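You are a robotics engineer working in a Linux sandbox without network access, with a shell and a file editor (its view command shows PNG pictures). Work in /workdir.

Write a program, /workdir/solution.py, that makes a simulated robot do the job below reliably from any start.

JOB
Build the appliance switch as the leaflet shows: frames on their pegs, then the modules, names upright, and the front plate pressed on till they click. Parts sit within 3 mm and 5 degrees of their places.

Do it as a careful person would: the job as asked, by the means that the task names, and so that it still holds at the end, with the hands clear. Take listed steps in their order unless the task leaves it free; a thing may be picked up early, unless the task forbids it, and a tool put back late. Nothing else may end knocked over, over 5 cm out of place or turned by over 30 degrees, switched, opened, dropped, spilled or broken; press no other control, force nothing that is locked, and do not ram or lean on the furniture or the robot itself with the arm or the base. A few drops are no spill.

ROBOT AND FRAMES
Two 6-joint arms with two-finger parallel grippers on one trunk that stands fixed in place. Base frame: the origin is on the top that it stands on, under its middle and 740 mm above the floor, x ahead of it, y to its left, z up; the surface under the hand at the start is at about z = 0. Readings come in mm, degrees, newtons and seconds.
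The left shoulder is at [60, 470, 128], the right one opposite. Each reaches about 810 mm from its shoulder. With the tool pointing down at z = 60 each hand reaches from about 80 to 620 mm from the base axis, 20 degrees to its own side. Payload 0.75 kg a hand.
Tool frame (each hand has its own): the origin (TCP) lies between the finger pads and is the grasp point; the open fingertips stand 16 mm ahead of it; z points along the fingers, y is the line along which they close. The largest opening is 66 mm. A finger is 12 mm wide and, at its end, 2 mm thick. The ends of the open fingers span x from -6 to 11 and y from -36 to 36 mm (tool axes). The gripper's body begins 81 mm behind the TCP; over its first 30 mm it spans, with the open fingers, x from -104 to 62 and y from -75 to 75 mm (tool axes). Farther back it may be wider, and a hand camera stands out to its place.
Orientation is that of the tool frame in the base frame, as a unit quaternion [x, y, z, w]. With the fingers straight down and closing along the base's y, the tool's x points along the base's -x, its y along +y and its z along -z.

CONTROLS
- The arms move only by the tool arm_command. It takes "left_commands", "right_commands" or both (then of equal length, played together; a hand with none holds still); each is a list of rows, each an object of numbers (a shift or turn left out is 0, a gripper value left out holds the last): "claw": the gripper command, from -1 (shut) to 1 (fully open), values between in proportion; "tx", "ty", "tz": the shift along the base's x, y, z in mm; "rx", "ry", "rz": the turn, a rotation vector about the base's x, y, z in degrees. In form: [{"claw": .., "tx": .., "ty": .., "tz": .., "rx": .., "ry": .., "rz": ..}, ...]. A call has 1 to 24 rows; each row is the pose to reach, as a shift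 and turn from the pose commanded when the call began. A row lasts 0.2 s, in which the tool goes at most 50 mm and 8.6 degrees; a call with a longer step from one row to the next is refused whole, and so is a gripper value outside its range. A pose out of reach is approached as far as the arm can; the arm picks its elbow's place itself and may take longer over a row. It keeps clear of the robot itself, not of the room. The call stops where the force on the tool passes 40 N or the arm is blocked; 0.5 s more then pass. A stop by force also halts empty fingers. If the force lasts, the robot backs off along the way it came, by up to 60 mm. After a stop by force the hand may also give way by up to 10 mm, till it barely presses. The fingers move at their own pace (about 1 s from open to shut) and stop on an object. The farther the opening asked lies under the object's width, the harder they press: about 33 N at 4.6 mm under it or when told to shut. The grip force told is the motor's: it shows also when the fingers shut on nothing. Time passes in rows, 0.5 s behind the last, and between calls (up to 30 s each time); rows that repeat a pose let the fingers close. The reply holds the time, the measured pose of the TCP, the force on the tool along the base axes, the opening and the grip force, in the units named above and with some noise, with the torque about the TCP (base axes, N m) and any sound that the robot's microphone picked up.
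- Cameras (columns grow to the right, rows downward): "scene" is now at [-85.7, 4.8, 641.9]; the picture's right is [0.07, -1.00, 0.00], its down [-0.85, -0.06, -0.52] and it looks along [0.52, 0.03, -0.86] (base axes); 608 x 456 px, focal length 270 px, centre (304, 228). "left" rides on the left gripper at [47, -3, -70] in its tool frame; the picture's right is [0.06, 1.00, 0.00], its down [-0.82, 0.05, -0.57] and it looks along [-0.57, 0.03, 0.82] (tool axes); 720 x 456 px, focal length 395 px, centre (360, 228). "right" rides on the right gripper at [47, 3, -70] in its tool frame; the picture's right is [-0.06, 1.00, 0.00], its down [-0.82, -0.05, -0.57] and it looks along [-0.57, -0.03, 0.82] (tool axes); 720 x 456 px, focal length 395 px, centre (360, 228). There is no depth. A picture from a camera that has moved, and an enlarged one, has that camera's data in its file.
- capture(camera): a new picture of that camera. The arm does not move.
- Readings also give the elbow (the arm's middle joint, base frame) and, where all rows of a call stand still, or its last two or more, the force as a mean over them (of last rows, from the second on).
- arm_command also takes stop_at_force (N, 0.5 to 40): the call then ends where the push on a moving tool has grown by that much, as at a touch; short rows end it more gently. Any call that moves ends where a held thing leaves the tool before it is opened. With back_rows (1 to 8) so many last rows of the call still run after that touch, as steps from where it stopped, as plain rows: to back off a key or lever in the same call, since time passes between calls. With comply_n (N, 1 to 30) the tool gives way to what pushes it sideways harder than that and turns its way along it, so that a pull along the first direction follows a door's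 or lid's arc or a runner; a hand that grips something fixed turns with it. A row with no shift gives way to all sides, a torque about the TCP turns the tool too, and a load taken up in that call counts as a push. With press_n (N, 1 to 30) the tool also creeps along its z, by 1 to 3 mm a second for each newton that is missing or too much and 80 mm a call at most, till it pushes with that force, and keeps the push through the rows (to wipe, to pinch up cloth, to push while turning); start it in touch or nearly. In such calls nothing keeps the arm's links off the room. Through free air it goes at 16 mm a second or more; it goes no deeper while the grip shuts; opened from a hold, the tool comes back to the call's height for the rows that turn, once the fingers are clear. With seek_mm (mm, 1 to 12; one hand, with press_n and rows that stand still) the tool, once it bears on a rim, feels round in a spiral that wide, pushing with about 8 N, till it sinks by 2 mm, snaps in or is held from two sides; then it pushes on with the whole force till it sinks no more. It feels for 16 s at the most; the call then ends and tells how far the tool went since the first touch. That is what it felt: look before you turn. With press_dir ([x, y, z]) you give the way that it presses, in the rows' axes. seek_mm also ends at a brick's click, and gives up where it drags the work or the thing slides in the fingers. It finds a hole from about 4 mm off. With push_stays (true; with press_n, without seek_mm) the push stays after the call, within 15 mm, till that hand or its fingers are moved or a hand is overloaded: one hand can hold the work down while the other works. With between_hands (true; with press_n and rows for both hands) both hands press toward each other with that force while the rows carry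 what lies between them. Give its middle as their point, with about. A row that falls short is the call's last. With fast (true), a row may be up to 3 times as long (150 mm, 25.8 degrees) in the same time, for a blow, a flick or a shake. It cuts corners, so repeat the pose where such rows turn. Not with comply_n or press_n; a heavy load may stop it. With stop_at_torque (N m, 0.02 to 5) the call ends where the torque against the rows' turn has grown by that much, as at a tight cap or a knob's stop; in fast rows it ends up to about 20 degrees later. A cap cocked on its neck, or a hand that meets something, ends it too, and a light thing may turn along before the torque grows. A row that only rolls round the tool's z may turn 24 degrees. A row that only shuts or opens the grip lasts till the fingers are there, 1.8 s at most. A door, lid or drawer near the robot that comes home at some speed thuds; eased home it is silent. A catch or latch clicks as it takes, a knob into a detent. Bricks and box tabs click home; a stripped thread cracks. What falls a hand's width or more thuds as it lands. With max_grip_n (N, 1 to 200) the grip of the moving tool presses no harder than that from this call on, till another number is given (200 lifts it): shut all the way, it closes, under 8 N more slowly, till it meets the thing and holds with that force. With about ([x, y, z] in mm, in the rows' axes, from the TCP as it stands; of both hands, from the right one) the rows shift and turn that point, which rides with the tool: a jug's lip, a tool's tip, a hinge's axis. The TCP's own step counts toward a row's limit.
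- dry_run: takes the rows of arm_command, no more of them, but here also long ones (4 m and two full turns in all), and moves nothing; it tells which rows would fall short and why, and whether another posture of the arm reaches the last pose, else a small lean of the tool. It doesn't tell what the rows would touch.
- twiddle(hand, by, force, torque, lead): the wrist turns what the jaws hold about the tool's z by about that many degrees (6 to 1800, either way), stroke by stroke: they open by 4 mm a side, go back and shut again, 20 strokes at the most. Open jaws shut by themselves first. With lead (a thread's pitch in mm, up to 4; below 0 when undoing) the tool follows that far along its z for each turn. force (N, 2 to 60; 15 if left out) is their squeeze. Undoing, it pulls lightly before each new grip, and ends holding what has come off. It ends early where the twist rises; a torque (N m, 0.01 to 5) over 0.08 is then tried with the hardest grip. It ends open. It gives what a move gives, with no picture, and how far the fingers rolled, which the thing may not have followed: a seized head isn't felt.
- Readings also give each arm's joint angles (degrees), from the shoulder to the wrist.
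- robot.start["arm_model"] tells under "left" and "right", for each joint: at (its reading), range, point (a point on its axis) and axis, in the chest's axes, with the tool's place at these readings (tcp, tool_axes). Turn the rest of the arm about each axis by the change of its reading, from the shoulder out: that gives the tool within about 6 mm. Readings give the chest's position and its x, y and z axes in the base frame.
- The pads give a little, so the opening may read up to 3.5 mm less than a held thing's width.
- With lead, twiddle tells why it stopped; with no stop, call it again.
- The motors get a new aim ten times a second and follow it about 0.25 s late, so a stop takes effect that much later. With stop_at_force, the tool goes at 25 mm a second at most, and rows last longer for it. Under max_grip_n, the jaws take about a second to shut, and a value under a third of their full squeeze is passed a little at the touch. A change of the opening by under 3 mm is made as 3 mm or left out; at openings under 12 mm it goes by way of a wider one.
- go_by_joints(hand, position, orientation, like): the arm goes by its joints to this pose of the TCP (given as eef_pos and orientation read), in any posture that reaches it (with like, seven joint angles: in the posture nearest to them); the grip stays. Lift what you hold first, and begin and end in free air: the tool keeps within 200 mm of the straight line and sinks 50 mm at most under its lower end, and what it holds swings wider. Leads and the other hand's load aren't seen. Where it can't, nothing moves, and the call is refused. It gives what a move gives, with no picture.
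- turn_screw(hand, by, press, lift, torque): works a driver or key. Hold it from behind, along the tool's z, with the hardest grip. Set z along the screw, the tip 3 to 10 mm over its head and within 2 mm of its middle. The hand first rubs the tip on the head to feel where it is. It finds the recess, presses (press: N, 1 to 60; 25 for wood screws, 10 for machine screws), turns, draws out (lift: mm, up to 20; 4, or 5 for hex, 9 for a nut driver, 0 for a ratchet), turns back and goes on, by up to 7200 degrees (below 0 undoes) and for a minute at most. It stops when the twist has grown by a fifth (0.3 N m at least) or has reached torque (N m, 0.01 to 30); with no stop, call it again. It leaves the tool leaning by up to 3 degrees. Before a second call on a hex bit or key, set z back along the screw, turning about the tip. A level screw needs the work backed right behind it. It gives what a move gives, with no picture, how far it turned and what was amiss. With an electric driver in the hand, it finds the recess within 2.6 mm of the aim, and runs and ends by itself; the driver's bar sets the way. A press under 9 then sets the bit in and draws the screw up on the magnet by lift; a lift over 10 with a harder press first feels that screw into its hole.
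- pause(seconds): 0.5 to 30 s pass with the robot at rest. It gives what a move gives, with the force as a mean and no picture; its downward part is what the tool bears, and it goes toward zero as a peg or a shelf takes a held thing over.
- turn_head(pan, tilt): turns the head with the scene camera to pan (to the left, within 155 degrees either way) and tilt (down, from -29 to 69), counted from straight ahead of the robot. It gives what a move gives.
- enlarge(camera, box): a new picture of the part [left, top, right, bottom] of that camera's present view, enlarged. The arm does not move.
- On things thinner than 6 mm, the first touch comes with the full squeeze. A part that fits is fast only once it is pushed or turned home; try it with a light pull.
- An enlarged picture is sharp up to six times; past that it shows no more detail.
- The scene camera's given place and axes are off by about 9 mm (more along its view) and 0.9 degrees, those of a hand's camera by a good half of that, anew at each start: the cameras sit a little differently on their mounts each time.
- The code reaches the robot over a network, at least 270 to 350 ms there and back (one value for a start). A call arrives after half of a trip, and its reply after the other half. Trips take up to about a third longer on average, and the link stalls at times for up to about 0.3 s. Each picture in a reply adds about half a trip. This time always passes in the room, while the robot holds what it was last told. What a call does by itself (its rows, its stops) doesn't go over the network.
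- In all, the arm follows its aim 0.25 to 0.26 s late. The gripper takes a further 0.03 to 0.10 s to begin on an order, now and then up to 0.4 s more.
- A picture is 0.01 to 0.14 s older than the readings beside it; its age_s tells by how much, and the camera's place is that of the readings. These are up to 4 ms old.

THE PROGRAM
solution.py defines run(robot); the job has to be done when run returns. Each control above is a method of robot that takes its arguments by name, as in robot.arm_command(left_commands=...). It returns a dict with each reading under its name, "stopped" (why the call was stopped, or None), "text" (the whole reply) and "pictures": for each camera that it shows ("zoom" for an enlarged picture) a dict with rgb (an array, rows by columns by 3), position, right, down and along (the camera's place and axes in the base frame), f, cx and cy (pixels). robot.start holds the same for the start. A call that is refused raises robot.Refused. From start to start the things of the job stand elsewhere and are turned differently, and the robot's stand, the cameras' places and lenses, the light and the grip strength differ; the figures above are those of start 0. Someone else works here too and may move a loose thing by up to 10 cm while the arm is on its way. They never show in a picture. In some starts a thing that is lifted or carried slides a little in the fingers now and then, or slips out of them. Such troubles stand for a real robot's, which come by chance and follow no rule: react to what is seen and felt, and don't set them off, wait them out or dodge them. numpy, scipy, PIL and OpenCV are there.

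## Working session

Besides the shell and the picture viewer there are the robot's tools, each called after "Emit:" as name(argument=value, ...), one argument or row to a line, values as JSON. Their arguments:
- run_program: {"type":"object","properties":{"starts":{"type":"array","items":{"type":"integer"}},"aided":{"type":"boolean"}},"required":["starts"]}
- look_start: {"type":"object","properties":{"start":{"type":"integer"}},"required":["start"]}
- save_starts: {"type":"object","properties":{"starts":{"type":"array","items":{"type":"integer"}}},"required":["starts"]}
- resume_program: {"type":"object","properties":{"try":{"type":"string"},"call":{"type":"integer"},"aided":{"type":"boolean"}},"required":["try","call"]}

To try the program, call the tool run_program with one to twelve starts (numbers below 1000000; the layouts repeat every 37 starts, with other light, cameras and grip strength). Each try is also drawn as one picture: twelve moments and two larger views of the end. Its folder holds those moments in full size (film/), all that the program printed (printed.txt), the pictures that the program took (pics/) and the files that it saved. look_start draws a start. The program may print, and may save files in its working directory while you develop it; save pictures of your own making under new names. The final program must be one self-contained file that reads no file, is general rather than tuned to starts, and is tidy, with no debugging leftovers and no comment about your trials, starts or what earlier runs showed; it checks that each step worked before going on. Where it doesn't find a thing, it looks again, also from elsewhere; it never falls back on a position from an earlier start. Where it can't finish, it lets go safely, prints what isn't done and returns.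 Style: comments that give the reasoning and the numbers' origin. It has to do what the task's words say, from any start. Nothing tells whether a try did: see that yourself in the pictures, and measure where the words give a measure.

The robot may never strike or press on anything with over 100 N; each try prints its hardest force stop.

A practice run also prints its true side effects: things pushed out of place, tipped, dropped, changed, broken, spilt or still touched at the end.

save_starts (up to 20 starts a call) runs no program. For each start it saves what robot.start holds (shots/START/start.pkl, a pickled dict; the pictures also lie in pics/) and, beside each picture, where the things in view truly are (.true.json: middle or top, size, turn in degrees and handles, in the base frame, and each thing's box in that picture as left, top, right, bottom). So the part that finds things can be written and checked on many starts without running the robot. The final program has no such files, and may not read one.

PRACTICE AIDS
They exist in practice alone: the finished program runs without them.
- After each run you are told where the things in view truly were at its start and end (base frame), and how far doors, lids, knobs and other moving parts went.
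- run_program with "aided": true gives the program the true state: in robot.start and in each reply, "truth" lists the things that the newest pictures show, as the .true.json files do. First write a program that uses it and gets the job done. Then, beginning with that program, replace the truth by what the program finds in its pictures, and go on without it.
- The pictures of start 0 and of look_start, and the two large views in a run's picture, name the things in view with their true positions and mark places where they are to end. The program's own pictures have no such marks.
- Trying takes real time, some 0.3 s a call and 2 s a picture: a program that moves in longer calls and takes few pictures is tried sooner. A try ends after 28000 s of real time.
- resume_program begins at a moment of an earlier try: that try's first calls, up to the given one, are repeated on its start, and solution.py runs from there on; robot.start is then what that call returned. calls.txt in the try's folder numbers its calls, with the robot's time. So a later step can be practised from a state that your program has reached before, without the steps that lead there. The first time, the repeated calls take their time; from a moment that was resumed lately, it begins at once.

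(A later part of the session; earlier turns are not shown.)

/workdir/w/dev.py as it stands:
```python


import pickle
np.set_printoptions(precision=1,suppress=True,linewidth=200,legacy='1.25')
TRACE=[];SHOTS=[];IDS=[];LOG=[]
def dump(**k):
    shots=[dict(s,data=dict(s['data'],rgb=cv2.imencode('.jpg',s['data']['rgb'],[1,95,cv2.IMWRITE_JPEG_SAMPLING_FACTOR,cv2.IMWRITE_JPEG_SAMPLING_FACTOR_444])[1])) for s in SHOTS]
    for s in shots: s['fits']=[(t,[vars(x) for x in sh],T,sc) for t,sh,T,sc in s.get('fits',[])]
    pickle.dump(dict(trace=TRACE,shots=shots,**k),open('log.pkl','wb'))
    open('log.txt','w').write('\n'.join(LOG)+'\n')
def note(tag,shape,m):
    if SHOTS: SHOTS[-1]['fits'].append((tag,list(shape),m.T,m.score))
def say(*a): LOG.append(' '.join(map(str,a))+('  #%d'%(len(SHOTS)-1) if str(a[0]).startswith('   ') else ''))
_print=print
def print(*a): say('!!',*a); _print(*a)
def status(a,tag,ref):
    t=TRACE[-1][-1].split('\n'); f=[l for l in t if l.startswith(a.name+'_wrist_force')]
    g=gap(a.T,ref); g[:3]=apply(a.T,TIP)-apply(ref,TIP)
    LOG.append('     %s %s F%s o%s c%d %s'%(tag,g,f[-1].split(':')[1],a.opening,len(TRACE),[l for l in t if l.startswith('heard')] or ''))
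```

```bash
cd /workdir; ls; wc -l src/*.py w/dev.py; cat w/mk.sh; cat src/a_geom.py src/b_shapes.py
```

```text
pics
runs
shots
solution.py
src
start0
w
   73 src/a_geom.py
  164 src/b_shapes.py
  262 src/c_vision.py
  133 src/c_wfind.py
  101 src/d_arm.py
  208 src/e_motion.py
  219 src/f_scene.py
  144 src/g_plan.py
  323 src/h_job.py
   19 w/dev.py
 1646 total
#!/bin/bash
# usage: mk.sh experiment.py  -> solution.py = src + dev helpers + experiment
cd /workdir; cat src/[a-y]_*.py w/dev.py "$@" > solution.py
import copy
import re
from collections import namedtuple
from math import acos, atan2, cos, hypot, sin

import cv2
import numpy as np
from scipy.optimize import least_squares
from scipy.spatial.transform import Rotation

# ---------------------------------------------------------------------------------------------
# Poses. A pose is a 4 x 4 matrix; lengths are in mm and angles in degrees.
# ---------------------------------------------------------------------------------------------

X, Y, Z = np.eye(3)


def unit(v):
    return v / (np.linalg.norm(v, axis=-1, keepdims=True) + 1e-12)


def rot(vector):
    return cv2.Rodrigues(np.radians(np.asarray(vector, float)))[0]


def rotvec(R):
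    return Rotation.from_matrix(R).as_rotvec(degrees=True)


def pose(p=(0, 0, 0), R=None):
    T = np.eye(4)
    T[:3, 3] = p
    if R is not None:
        T[:3, :3] = R
    return T


def inv(T):
    return pose(-T[:3, :3].T @ T[:3, 3], T[:3, :3].T)


def apply(T, points):
    return np.asarray(points, float) @ T[:3, :3].T + T[:3, 3]


def nudge(T, step):
    """T shifted by step[:3] and turned about its origin by step[3:], both in the outer axes."""
    return pose(T[:3, 3] + step[:3], rot(step[3:]) @ T[:3, :3])


def gap(A, B):
    """The step that nudges B onto A."""
    return np.r_[A[:3, 3] - B[:3, 3], rotvec(A[:3, :3] @ B[:3, :3].T)]


def shifted(T, shift):
    return pose(T[:3, 3] + shift, T[:3, :3])


def heading(v):
    return np.degrees(np.arctan2(v[1], v[0]))


def wrap(angle, period=360.0):
    return (angle + period / 2) % period - period / 2


def angle(a, b):
    return np.degrees(np.arccos(np.clip(unit(a) @ unit(b), -1, 1)))


def norm(v):
    return float(np.linalg.norm(v))


# ---------------------------------------------------------------------------------------------
# Shapes. Each thing is a list of convex solids, with sizes measured from close pictures. A thing's
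# x runs along a row of windows (to the robot's right once built), y away from the robot, z up.
# ---------------------------------------------------------------------------------------------

def opponent(rgb):
    """Brightness and two colour differences; colour counts double, as shading leaves it alone."""
    mix = np.array([[.58, .58, .58], [1.41, -1.41, 0], [.82, .82, -1.63]], np.float32)
    return np.asarray(rgb, np.float32) @ mix.T


# RGB of faces that look up and of those that look sideways, once a picture is scaled so that the
# bench has the colour BENCH; then the share by which shade or reflections change the brightness.
BENCH = np.array([106.0, 128.0, 109.0])
PAINT = {
    "bench": ((89, 108, 92), (89, 108, 92), 0),         # in the shade beside a thing
    "white": ((195, 195, 195), (150, 152, 152), 0.1),
    "hollow": ((135, 135, 135), (125, 125, 127), 0.25),
    "black": ((52, 52, 58), (36, 38, 40), 0),
    "red": ((165, 52, 50), (135, 35, 35), 0),
    "green": ((66, 135, 72), (48, 112, 52), 0),
    "blue": ((51, 87, 156), (36, 66, 135), 0),
    "brown": ((144, 110, 76), (115, 85, 58), 0),
    "orange": ((195, 114, 45), (165, 95, 32), 0),
    "steel": ((150, 153, 159), (72, 82, 81), 0.45),
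    "brass": ((155, 122, 48), (66, 64, 24), 0.4),
    "peg": ((140, 112, 45), (125, 100, 42), 0.3),
    "wood": ((142, 110, 64), (105, 82, 48), 0),
    "card": ((185, 188, 172), (185, 188, 172), 0.1),
    "finger": ((38, 38, 38), (38, 38, 38), 0),
}
PAINTS = list(PAINT)
TONES = opponent([paint[:2] for paint in PAINT.values()])
SHEEN = np.array([paint[2] for paint in PAINT.values()])


class Solid:
    """A convex solid through a stack of rings that each have the same number of corners."""

    def __init__(self, rings, paint, smooth=False):
        rings = np.array(rings, float)
        k, n = rings.shape[:2]
        self.corners = v = rings.reshape(-1, 3)
        self.paint, self.smooth = PAINTS.index(paint), smooth
        self.centre = v.mean(0)
        self.radius = np.linalg.norm(v - self.centre, axis=1).max()
        faces = [list(range(n)), list(range((k - 1) * n, k * n))]
        faces += [[r * n + i, r * n + (i + 1) % n, (r + 1) * n + (i + 1) % n, (r + 1) * n + i]
                  for r in range(k - 1) for i in range(n)]
        normals = np.array([unit(np.cross(v[f[2]] - v[f[0]], v[f[-1]] - v[f[1]])) for f in faces])
        middles = np.array([v[f].mean(0) for f in faces])
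        self.normals = normals * np.sign(((middles - self.centre) * normals).sum(1))[:, None]
        self.offsets = (self.normals * middles).sum(1)
        beside = {}
        for j, face in enumerate(faces):
            for ends in zip(face, face[1:] + face[:1]):
                beside.setdefault(tuple(sorted(ends)), []).append(j)
        self.edges, self.edge_faces = np.array(list(beside)), np.array(list(beside.values()))


def block(x, y, hx, hy, z0, z1, paint, top=0.0, foot=0.0):
    """A cuboid round (x, y) with half sizes hx, hy, chamfered at its top and foot."""
    levels = [(z0, foot), (z0 + foot, 0)] if foot else [(z0, 0)]
    levels += [(z1 - top, 0), (z1, top)] if top else [(z1, 0)]
    signs = ((-1, -1), (1, -1), (1, 1), (-1, 1))
    return Solid([[(x + a * (hx - c), y + b * (hy - c), z) for a, b in signs] for z, c in levels],
                 paint)


def stud(x, y, r, z0, z1, paint, top=0.0):
    levels = [(z0, 0), (z1 - top, 0), (z1, top)] if top else [(z0, 0), (z1, 0)]
    turn = np.arange(12) * np.pi / 6
    return Solid([[(x + (r - c) * np.cos(a), y + (r - c) * np.sin(a), z) for a in turn]
                  for z, c in levels], paint, smooth=True)


BOTH = (-1, 1)
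ROW, PITCH = 30.0, 25.0     # the rows lie at y = +-ROW, a row's windows PITCH apart
BOX_TOP = 46.0              # the box's rim above the bench; the box's origin is in this plane
FRAME_TOP, PLATE_TOP = 8.0, 15.0
BODY, FLANGE, HEAD = 22.0, 3.0, 13.0    # a module below and above its flange's underside

BOX = ([block(0, 0, 100, 95, -BOX_TOP, -34.4, "wood"), block(0, 0, 52.1, 68.1, -34.4, -31, "hollow")]
       + [block(a * 62.5, 0, 10.4, 68.1, -34.4, 0, "white") for a in BOTH]
       + [block(0, a * 70.5, 72.9, 2.4, -34.4, 0, "white") for a in BOTH]
       + [stud(a * 58, b * ROW, 2.85, 0, 7.8, "peg", 1.4) for a in BOTH for b in BOTH])

FRAME = ([block(0, a * 22.25, 66, 3.75, 0, FRAME_TOP, "steel") for a in BOTH]
         + [block(a * 57.05, 0, 8.95, 18.5, 0, FRAME_TOP, "steel") for a in BOTH]
         + [block(i * PITCH, 0, 1.9, 18.5, 0, FRAME_TOP, "steel") for i in (-1, 0, 1)]
         + [stud(a * 58, 0, 3.65, FRAME_TOP, FRAME_TOP + .02, "black") for a in BOTH])

PLATE = ([block(0, a * 60.3, 73, 12.7, 12, PLATE_TOP, "brass") for a in BOTH]
         + [block(a * 61.67, 0, 11.33, 47.6, 12, PLATE_TOP, "brass") for a in BOTH]
         + [block(0, 0, 50.34, 12.4, 12, PLATE_TOP, "brass")]
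         + [block(a * 72, 0, 1, 73, 0, 12, "brass") for a in BOTH]
         + [block(0, a * 72, 71, 1, 0, 12, "brass") for a in BOTH])

BLANK = [block(0, 0, 10.1, 18, -BODY, 0, "black", foot=2),
         block(0, 0, 12.1, 22.5, 0, FLANGE, "white"),
         block(0, 0, 12.1, 17, FLANGE, HEAD, "white", top=1.5)]

# The leaflet's far row from left to right; a name is upright when the orange lamp is at +y.
SWITCHES = ("red", "black", "blue", "green")
SHAPES = {name: BLANK + [block(0, -4, 7.9, 9.4, HEAD, 17, name, top=.6),
                         block(0, 11, 5, 2, HEAD, 13.8, "orange")] for name in SWITCHES}
SHAPES.update(fuse=BLANK + [block(0, 0, 6, 12.5, HEAD, 14.3, "brown"),
                            stud(0, 0, 2.25, 14.3, 14.8, "white")],
              module=BLANK, box=BOX, frame=FRAME, plate=PLATE)

# The leaflet is a 420 x 300 mm card that leans back by 62 degrees from its foot; with the prop
# behind it, it is 195 mm deep.
LEAFLET = [Solid([[(x, -4, 0), (x, 200, 0), (x, 150, 268), (x, 137, 268)]
                  for x in (-215, 215)], "white")]


def fingers(opening):
    """The fingers in the tool's axes; fitted to their outline in the hand cameras."""
    def ring(side, z):
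        back = (16 - z) / 36
        near, far = opening / 2 + 3.44 * back, opening / 2 + 2.07 + 14.87 * back
        front, rear = 8.87 + 7.44 * back, -0.93 - 12.84 * back
        return [(rear, side * near, z), (front, side * near, z),
                (front, side * far, z), (rear, side * far, z)]
    return [Solid([ring(side, -48), ring(side, 16)], "finger") for side in BOTH]


def moved(shape, T):
    """A copy of a shape as it lies at pose T."""
    out = []
    for solid in shape:
        twin = copy.copy(solid)
        twin.corners, twin.centre = apply(T, solid.corners), apply(T, solid.centre)
        twin.normals = solid.normals @ T[:3, :3].T
        twin.offsets = solid.offsets + twin.normals @ T[:3, 3]
        out.append(twin)
    return out


def cast(solids, eye, rays):
    """For each ray: how far along it the first solid lies, that solid's paint and its normal."""
    depth, paint = np.full(len(rays), 1e5), np.zeros(len(rays), int)
    normal = np.tile(Z, (len(rays), 1))
    ways = unit(rays)
    for solid in solids:
        to = solid.centre - eye
        near = np.flatnonzero(to @ to - (ways @ to) ** 2 < solid.radius ** 2)
        if not len(near):
            continue
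        slope = rays[near] @ solid.normals.T + 1e-9
        t = (solid.offsets - solid.normals @ eye) / slope
        entries = np.where(slope < 0, t, -np.inf)
        enter, leave = entries.max(1), np.where(slope > 0, t, np.inf).min(1)
        hit = (enter < leave) & (enter > 0) & (enter < depth[near])
        i = near[hit]
        depth[i], paint[i], normal[i] = enter[hit], solid.paint, solid.normals[entries[hit].argmax(1)]
    return depth, paint, normal


def tone(paint, normal):
    up = np.clip((normal[:, 2:] - 0.2) / 0.5, 0, 1)
    return up * TONES[paint, 0] + (1 - up) * TONES[paint, 1]
```

```bash
cd /workdir; cat src/c_vision.py src/c_wfind.py
```

```text
# ---------------------------------------------------------------------------------------------
# Seeing. A shape's edges are projected into a picture and its pose is changed until they lie on
# edges of the right colours. That gives the pose relative to the camera to a few tenths of a mm.
# ---------------------------------------------------------------------------------------------

def bench_colour(rgb):
    """The bench's colour in a picture: the commonest hue that a colour cast could make of it."""
    pixels = cv2.blur(rgb, (5, 5))[::4, ::4].reshape(-1, 3).astype(float)
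    pixels = pixels[(pixels.min(1) > 45) & (pixels.max(1) < 235)]
    cast_by = np.log(pixels[:, ::2] / pixels[:, 1:2] * BENCH[1] / BENCH[::2])
    bins = np.linspace(-0.3, 0.3, 31)
    counts = np.histogram2d(*cast_by.T, bins=(bins, bins))[0]
    u, v = np.meshgrid(bins[1:] - 0.01, bins[1:] - 0.01, indexing="ij")
    # A cast shifts red against blue a good deal, but both together against green only a little.
    odds = cv2.GaussianBlur(counts, (0, 0), 1) * np.exp(-((u + v) / 0.17) ** 2 - ((u - v) / 0.4) ** 2)
    near = np.linalg.norm(cast_by - (u.flat[odds.argmax()], v.flat[odds.argmax()]), axis=1) < 0.05
    return np.median(pixels[near], axis=0) if near.any() else BENCH


def exposed(rgb, bench):
    """The bench's colour in this picture: the cast stays with the camera, the exposure doesn't."""
    pixels = cv2.blur(rgb, (5, 5))[::4, ::4].reshape(-1, 3) / bench
    gains = pixels.mean(1)
    gains = gains[(np.ptp(pixels, axis=1) < 0.08 * gains) & (gains > 0.6) & (gains < 1.6)]
    return bench * (np.percentile(gains, 60) if len(gains) > 300 else 1)


class Picture:
    """A picture with its colour cast taken out, and the camera's pose T in the base frame."""

    def __init__(self, data, T, bench, blockers=()):
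        self.T, self.f, self.blockers = T, data["f"], list(blockers)
        self.centre = np.array([data["cx"], data["cy"]]) - 0.5
        self.rgb = data["rgb"] * (BENCH / exposed(data["rgb"], bench)).astype(np.float32)
        self.size = np.array(self.rgb.shape[1::-1])
        self.sharp = cv2.GaussianBlur(opponent(self.rgb), (0, 0), 0.7)

    @property
    def eye(self):
        return self.T[:3, 3]

    def project(self, points):
        local = apply(inv(self.T), points)
        return local[..., :2] / np.maximum(local[..., 2:], 1) * self.f + self.centre

    def rays(self, pixels):
        pixels = np.atleast_2d(pixels)
        return np.c_[(pixels - self.centre) / self.f, np.ones(len(pixels))] @ self.T[:3, :3].T

    def on_plane(self, pixels, z):
        rays = self.rays(pixels)
        return self.eye + rays * (z - self.eye[2]) / np.minimum(rays[:, 2:], -1e-3)

    def inside(self, pixels, margin=3):
        return ((pixels >= margin) & (pixels < self.size - margin)).all(-1)

    def shows(self, points):
        """Which points lie in the picture and are not behind a finger or a held thing."""
        points = np.atleast_2d(points)
        hidden = cast(self.blockers, self.eye, points - self.eye)[0] < 1
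        return self.inside(self.project(points)) & ~hidden

    def scale(self, point):
        """Pixels to a millimetre at a point."""
        return self.f / max((point - self.eye) @ self.T[:3, 2], 20)


def sample(image, pixels):
    pixels = pixels.astype(np.float32)
    return cv2.remap(image, pixels[..., 0], pixels[..., 1], cv2.INTER_LINEAR,
                     borderMode=cv2.BORDER_REPLICATE)


class Outline:
    """Points on the visible edges of a shape at pose T, with the colour step expected at each."""

    def __init__(self, picture, shape, T, around, spacing):
        solids, eye = moved(shape, T), picture.eye
        ends = []
        for solid in solids:
            facing = (solid.normals @ eye > solid.offsets)[solid.edge_faces].sum(1)
            ends.append(solid.corners[solid.edges[facing == 1 if solid.smooth else facing > 0]])
        ends = np.concatenate(ends)
        flat = picture.project(ends)
        counts = np.clip(np.linalg.norm(flat[:, 1] - flat[:, 0], axis=1) / spacing, 1, 150)
        counts = counts.astype(int)
        share = np.concatenate([(np.arange(n) + 0.5) / n for n in counts])[:, None]
        start, along = np.repeat(ends[:, 0], counts, 0), np.repeat(ends[:, 1] - ends[:, 0], counts, 0)
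        points = start + along * share
        pixels = picture.project(points)
        tangent = unit(picture.project(points + 0.1 * unit(along)) - pixels)
        across = np.c_[-tangent[:, 1], tangent[:, 0]]

        # One ray on the edge tells whether it is hidden, one on each side what colours meet there.
        rays = picture.rays(np.vstack([pixels, pixels + 1.2 * across, pixels - 1.2 * across]))
        depth, paint, normal = cast(solids + list(around) + picture.blockers, eye, rays)
        colours = tone(paint, normal).reshape(3, -1, 3)
        step = colours[1] - colours[2]
        # Two solids that join in one face show no edge; any other step may vary by this much.
        seam = (paint.reshape(3, -1)[1] == paint.reshape(3, -1)[2]) & (np.abs(step).sum(1) < 20)
        play = (colours * SHEEN[paint].reshape(3, -1, 1))[1:].sum(0)
        contrast = np.hypot(np.linalg.norm(step, axis=1), 0.5 * np.linalg.norm(play, axis=1))
        keep = depth[:len(points)] > (points - eye) @ picture.T[:3, 2] - 0.3
        keep &= picture.inside(pixels) & (contrast > 40) & ~seam
        if shape[0].paint != PAINTS.index("finger"):
            for side in BOTH:
                beside = picture.rays(pixels + side * 4 * across)
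                keep &= cast(picture.blockers, eye, beside)[1] != PAINTS.index("finger")
        self.local = apply(inv(T), points[keep])
        self.pixels, self.across, self.step = pixels[keep], across[keep], step[keep]
        self.play, self.contrast = play[keep], contrast[keep]
        self.weight = np.minimum(self.contrast / 120, 1)

    def __len__(self):
        return len(self.local)

    def likeness(self, steps, full):
        """For colour steps (points by tries by 3): their size in the expected sense, and 0 to 1
        for how like the expected they are, with 1 from a share `full` of its size."""
        step, play = self.step[:, None], self.play[:, None]
        share = ((steps / min(3 * full, 1) - step) * play).sum(2) / ((play ** 2).sum(2) + 1)
        rise = np.maximum((steps * unit(step + play * np.clip(share, -1, 1)[..., None])).sum(2), 0)
        cosine = rise / (np.linalg.norm(steps, axis=2) + 1e-6)
        return rise, cosine ** 3 * np.minimum(rise / (full * self.contrast[:, None]), 1)

    def best_shifts(self, picture, image, T, radius, width):
        """The level shifts of up to `radius` mm that fit best, each with its score."""
        span = np.arange(0, radius + 1e-3, 0.75 * width / picture.scale(T[:3, 3]))
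        span = np.r_[-span[:0:-1], span]
        shifts = np.stack(np.meshgrid(span, span, [0]), -1).reshape(-1, 3)
        at = picture.project(apply(T, self.local)[:, None] + shifts)
        half = self.across[:, None] * width
        like = self.likeness(sample(image, at + half) - sample(image, at - half), 0.7)[1]
        scores = self.weight @ like / self.weight.sum()
        scores *= 1 - 0.08 * (shifts ** 2).sum(1) / (radius + 1) ** 2
        peaks = scores == cv2.dilate(scores.reshape(len(span), -1), np.ones((5, 5))).ravel()
        return [(scores[i], shifts[i]) for i in np.argsort(-scores * peaks)[:2] if peaks[i]]

    def nearest_edges(self, picture, reach):
        """For each point: how far off the picture's edge lies (pixels), and how like it is."""
        offsets = np.arange(-reach - 1.5, reach + 1.6, 0.5)
        line = self.pixels[:, None] + self.across[:, None] * offsets[:, None]
        aside = self.across[:, None, ::-1] * (1, -1)
        profile = sum(sample(picture.sharp, line + k * aside) for k in (-1, 0, 1)) / 3
        steps, offsets = profile[:, 4:] - profile[:, :-4], offsets[2:-2]
        rise, like = self.likeness(steps, 0.16)
        like = like[:, 1:-1] * (rise[:, 1:-1] >= rise[:, 2:]) * (rise[:, 1:-1] >= rise[:, :-2])
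        merit = like * np.sqrt(np.abs(rise[:, 1:-1])) * np.exp(-(offsets[1:-1] / reach) ** 2 * .6)
        i, j = np.arange(len(like)), merit.argmax(1)
        a, b, c = rise[i, j], rise[i, j + 1], rise[i, j + 2]
        peak = np.clip((a - c) / np.minimum(a - 2 * b + c, -1e-6), -1, 1)
        return offsets[j + 1] + peak / 4, like[i, j]


class Match:
    """A fitted pose T, the share of the outline that was found, and the pose's covariance."""

    def __init__(self, T, score=0.0, points=0, spread=None):
        self.T, self.score, self.points, self.spread = T, score, points, spread


def belief(sigma, axes=np.eye(3)):
    """The weight of a guess that is good to sigma (mm, degrees) along and about these axes."""
    both = np.kron(np.eye(2), axes)
    return both @ np.diag(1 / np.square(np.asarray(sigma, float))) @ both.T


def refine(picture, shape, guess, prior, around=(), start=None, reaches=(10, 7, 5, 3.5, 2.5, 2)):
    """Robust least squares on the edges, held near the guess by the weight `prior`."""
    T = guess if start is None else start
    for reach in reaches:
        outline = Outline(picture, shape, T, around, 5)
        if len(outline) < 12:
            return Match(T)
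        offsets, like = outline.nearest_edges(picture, reach)
        points = apply(T, outline.local)
        slopes = np.array([((picture.project(apply(nudge(T, 0.01 * e), outline.local))
                             - outline.pixels) * outline.across).sum(1) for e in np.eye(6)]).T * 100
        # Neighbouring points err alike, so some 60 of them are all that counts.
        trust = outline.weight * like * min(1, 60 / len(points)) / (reach / 5) ** 2
        step = np.zeros(6)
        for softness in (reach, reach / 2, reach / 3, reach / 4, reach / 4):
            weights = trust / (1 + ((offsets - slopes @ step) / softness) ** 2) ** 2
            information = slopes.T @ (slopes * weights[:, None]) + prior
            step = np.linalg.solve(information,
                                   slopes.T @ (weights * offsets) + prior @ gap(guess, T))
        T = nudge(T, step)
    found = like * np.exp(-((offsets - slopes @ step) / 1.5) ** 2)
    score = outline.weight @ found / outline.weight.sum()
    return Match(T, score, len(outline), np.linalg.inv(information))


def search(picture, shape, guesses, radius, prior, around=(), tries=3):
    """The best match near any of the guesses, each of which may be `radius` mm off."""
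    scale = picture.scale(guesses[0][:3, 3])
    width = np.clip(radius * scale / 9, 2, 6)
    image = cv2.GaussianBlur(picture.sharp, (0, 0), width / 2)
    rough = []
    for guess in guesses:
        outline = Outline(picture, shape, guess, around, max(5, 3 * scale))
        if len(outline) >= 12:
            rough += [(score, guess, shifted(guess, shift))
                      for score, shift in outline.best_shifts(picture, image, guess, radius, width)]
    rough.sort(key=lambda entry: -entry[0])
    matches = [refine(picture, shape, guess, prior, around, start)
               for _, guess, start in rough[:tries]]
    return max(matches, key=lambda match: match.score, default=Match(guesses[0]))


def find_mount(side, data, opening):
    """The camera's true pose in the tool's axes, from three outline edges of each open finger.

    The pose that the robot tells is off by some 5 mm, more than any fit here allows.
    """
    points, ways = [], []
    for s in BOTH:
        front, rear, outer, flank, back = np.array(
            [(8.87, 0, 16), (-0.93, 0, 16), (8.87, 2.07, 16), (16.31, 16.94, -20),
             (-13.77, 3.44, -20)]) * (1, s, 1) + Y * s * opening / 2
        for a, b, sense, share in ((front, rear, s, np.linspace(0.2, 0.85, 8)),
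                                   (outer, flank, -s, np.linspace(0.06, 1, 24)),
                                   (rear, back, s, np.linspace(0.06, 1, 24))):
            points.append(a + (b - a) * share[:, None])
            ways.append(np.tile(sense * unit(b - a), (len(share), 1)))
    points, ways = np.vstack(points), np.vstack(ways)
    picture = Picture(data, nominal_mount(side), BENCH)
    light = data["rgb"].sum(2).astype(np.float32)
    tips = np.arange(len(points)) % 56 < 8

    def outline(error):
        picture.T = nudge(nominal_mount(side), error)
        pixels = picture.project(points)
        tangent = unit(picture.project(points + 0.1 * ways) - pixels)
        return pixels, np.c_[-tangent[:, 1], tangent[:, 0]]

    # First each finger by itself, as the shift that puts dark inside its edges and light outside.
    pixels, across = outline(np.zeros(6))
    shifts = np.mgrid[-51:52:3, -51:52:3].reshape(2, -1).T
    dark, bright = (sample(light, (pixels + 6 * s * across)[:, None] + shifts) + 30 for s in BOTH)
    steps = np.clip(np.log(bright / dark), -0.8, 0.8) * (1 + 2 * tips)[:, None]
    seen = pixels + np.repeat(shifts[steps.reshape(2, 56, -1).sum(1).argmax(1)], 56, 0)
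    sigma = np.array([4, 4, 5, 0.35, 0.35, 0.35])
    error = least_squares(lambda e: np.r_[(outline(e)[0] - seen)[tips].ravel() / 3, e / sigma],
                          np.zeros(6)).x
    for reach in (20, 14, 8, 5, 3, 3):
        pixels, across = outline(error)
        offsets = np.arange(-reach, reach + 0.1, 0.5)
        profile = sample(light, pixels[:, None] + across[:, None] * offsets[:, None])
        rise = profile[:, 2:] - profile[:, :-2]
        ratio = rise / (profile[:, :-2] + 60)
        near = np.abs(np.arange(rise.shape[1]) - ratio.argmax(1)[:, None]) <= 2
        weights = near * np.maximum(rise, 0) ** 2 + 1e-6
        seen = pixels + across * (weights @ offsets[1:-1] / weights.sum(1))[:, None]
        good = (ratio.max(1) > 0.08) & picture.inside(pixels)

        def misfit(e):
            off = ((outline(e)[0] - seen) * across).sum(1)[good] * 4 / reach
            return np.r_[np.sign(off) * np.sqrt(np.log1p(off ** 2)), e / sigma]
        error = least_squares(misfit, error, max_nfev=8).x
    return nudge(nominal_mount(side), error), np.mean(np.abs(misfit(error)[:-6]) < 1) * good.mean()


# ---------------------------------------------------------------------------------------------
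# Finding. Pictures are laid over one another in a bird's-eye map of the bench. Where the colours
# in it suit a thing's plan view, that thing's edges are looked for.
# ---------------------------------------------------------------------------------------------

CELL = 4.0
GRID = np.stack(np.meshgrid(np.arange(-20, 700, CELL), np.arange(-640, 680, CELL), indexing="ij"), -1)

# Plan views as rings: paint, height, outer half sizes, inner half sizes, shift along y.
PLANS = {
    "box": [("white", BOX_TOP, (73, 73), (50, 50), 0), ("wood", 11, (100, 95), (78, 78), 0),
            ("bench", 0, (125, 120), (105, 100), 0)],
    "leaflet": [("card", 0, (210, 10), (0, 0), 12), ("bench", 0, (210, 12), (0, 0), -14),
                ("bench", 0, (245, 10), (215, 10), 6), ("card", 0, (210, 10), (175, 10), 12)],
    "frame": [("steel", 12, (66, 26), (48, 18), 0), ("bench", 12, (84, 44), (72, 32), 0)],
    "plate": [("brass", 15, (73, 73), (51, 48), 0), ("bench", 15, (100, 100), (82, 82), 0)],
    "module": [("white", 28, (14, 14), (0, 0), 0), ("bench", 28, (44, 44), (28, 28), 0)],
}


def paint_likeness(colours, paint):
    """0 to 1 for how like a paint some colours are: by hue, and loosely by brightness."""
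    index = PAINTS.index(paint)
    known = TONES[index, 0]
    bright = colours[..., 0] + 10
    hue = np.linalg.norm(colours[..., 1:] / bright[..., None] - known[1:] / (known[0] + 10), axis=-1)
    shade = np.maximum(np.abs(np.log(bright / (known[0] + 10)) - 0.12) - 0.35 - SHEEN[index], 0)
    return np.exp(-(hue / (0.1 + 0.25 * norm(known[1:]) / known[0] * (paint != "bench"))) ** 4
                  - (shade / 0.25) ** 2)


def mask(picture, solids):
    """Where fingers or these solids cover a picture, at a sixth of its size."""
    pixels = np.stack(np.meshgrid(*(np.arange(0, n + 6, 6.0) for n in picture.size)), -1)
    depth = cast(picture.blockers + solids, picture.eye, picture.rays(pixels.reshape(-1, 2)))[0]
    return cv2.dilate(np.float32(depth < 1e4).reshape(pixels.shape[:2]), np.ones((3, 3)))


def birds_eye(pictures, masks, paint, height):
    """Two maps at a height: how much of a paint was seen, and how much was seen at all."""
    points = np.dstack([GRID, np.full(GRID.shape[:2], float(height))])
    like, seen = np.zeros((2,) + GRID.shape[:2])
    for picture, covered in zip(pictures, masks):
        pixels = picture.project(points)
        steep = unit(picture.eye - points)[..., 2]
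        weight = picture.inside(pixels) * (1 - sample(covered, pixels / 6)) * steep ** 6 * (steep > 0.55)
        like += weight * paint_likeness(sample(picture.sharp, pixels), paint)
        seen += weight
    return like / (seen + 0.02), seen / (seen + 0.02)


def propose(pictures, kind, yaws, known, count=1):
    """The likeliest places (score, pose on the bench) for a kind; known solids are masked out."""
    masks = [mask(picture, known) for picture in pictures]
    scores = np.ones((len(yaws),) + GRID.shape[:2])
    for paint, height, outer, inner, shift in PLANS[kind]:
        like, seen = birds_eye(pictures, masks, paint, height)
        half = int((norm(outer) + abs(shift)) / CELL) + 1
        offsets = np.stack(np.mgrid[-half:half + 1, -half:half + 1], -1) * CELL
        for score, yaw in zip(scores, yaws):
            local = np.abs(offsets @ rot(Z * yaw)[:2, :2] - (0, shift))
            ring = 1.0 * ((local < outer).all(-1) & ~(local < inner).all(-1))
            right, shown = (cv2.filter2D(layer, -1, ring / ring.sum(), borderType=cv2.BORDER_CONSTANT)
                            for layer in (like, seen))
            # What no picture shows counts as 0.3: it speaks neither for a place nor much against.
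            score *= np.maximum(right + 0.3 * (1 - shown), 0) ** (1 / len(PLANS[kind]))
    best, places = scores.max(0), []
    for _ in range(count):
        i = np.unravel_index(best.argmax(), best.shape)
        places.append((best[i], pose((*GRID[i], 0), rot(Z * yaws[scores[:, i[0], i[1]].argmax()]))))
        best[np.linalg.norm(GRID - GRID[i], axis=-1) < 32] = 0
    return places


def resting(shape, R, place, floor=0.0):
    """The pose of a shape that is turned by R and lies with its middle over a place."""
    corners = np.vstack([solid.corners for solid in shape]) @ R.T
    middle = (corners.min(0) + corners.max(0)) / 2
    return pose((*(place[:2] - middle[:2]), floor - corners[:, 2].min()), R)


# How a module can rest, and after what turn that looks the same again: upright; on a long side,
# borne by the flange and the foot; on a short side likewise, or by the flange and the head.
RESTS = ((np.eye(3), 180), (rot(Y * 84.3), 360), (rot(X * 77.3), 360), (rot(X * 123), 360),
         (rot(X * 180), 180))


def identify(picture, T):
    """Which module has its blank shape at T, and which way round, by the two ends of its face.

    A switch has its rocker at one end and its lamp at the other; a fuse is brown at both.
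    """
    def hue(colour):
        return colour / (colour[0] + 60) * (0, 1, 1) + np.log(colour[0] + 60) * 0.35 * X

    def misfit(end, paint):
        points = apply(T, np.mgrid[-3:4, 8:12, 15:16].reshape(3, -1).T * (1, end, 1))
        seen = np.median(sample(picture.sharp, picture.project(points)[None])[0], axis=0)
        # Blur mixes in some of the white round about, more so at the narrow lamp.
        known, white = TONES[PAINTS.index(paint), 0], TONES[PAINTS.index("white"), 0]
        return min(norm(hue(seen) - hue(known + share * (white - known)))
                   for share in np.linspace(0, 0.6 if paint == "orange" else 0.15, 7))
    options = sorted([(misfit(-end, kind) + misfit(end, "orange"), kind, end)
                      for kind in SWITCHES for end in BOTH]
                     + [(misfit(-1, "brown") + misfit(1, "brown"), "fuse", 1)])
    best, kind, end = options[0]
    IDS.append((best, options[1][0], end))  #DEV
    shown = picture.shows(apply(T, [(x, y, 15) for x in (-5, 5) for y in (-12, 12)])).all()
    if shown and angle(T[:3, 2], picture.eye - T[:3, 3]) < 60 and best < 0.7 * options[1][0]:
        return kind, T @ pose(R=rot(Z * 90 * (1 - end)))
    return "module", T


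def recognise(picture, family, place, around):
    """A part of this family near a proposed place, as its kind and its match."""
    shape, R = SHAPES[family], place[:3, :3]
    if family == "module":
        groups = [[resting(shape, rot(Z * yaw) @ rest, place[:3, 3]) for yaw in range(0, period, 20)]
                  for rest, period in RESTS[:2]]
        prior = belief((8, 8, 3, 2, 2, 15))
    else:
        turns = (-8, 0, 8) + ((82, 90, 98) if family == "plate" else ())
        groups = [[pose(place[:3, 3] + Z * 2, rot(Z * turn) @ R) for turn in turns]]
        prior = belief((8, 8, 5, 4, 4, 8))
    match = max((search(picture, shape, guesses, 12, prior, around) for guesses in groups),
                key=lambda match: match.score)
    kind = family
    if family == "module" and match.score > 0.3:
        kind, T = identify(picture, match.T)
        match = refine(picture, SHAPES[kind], T, prior, around, reaches=(3.5, 2.5, 2))
    return kind, match
```

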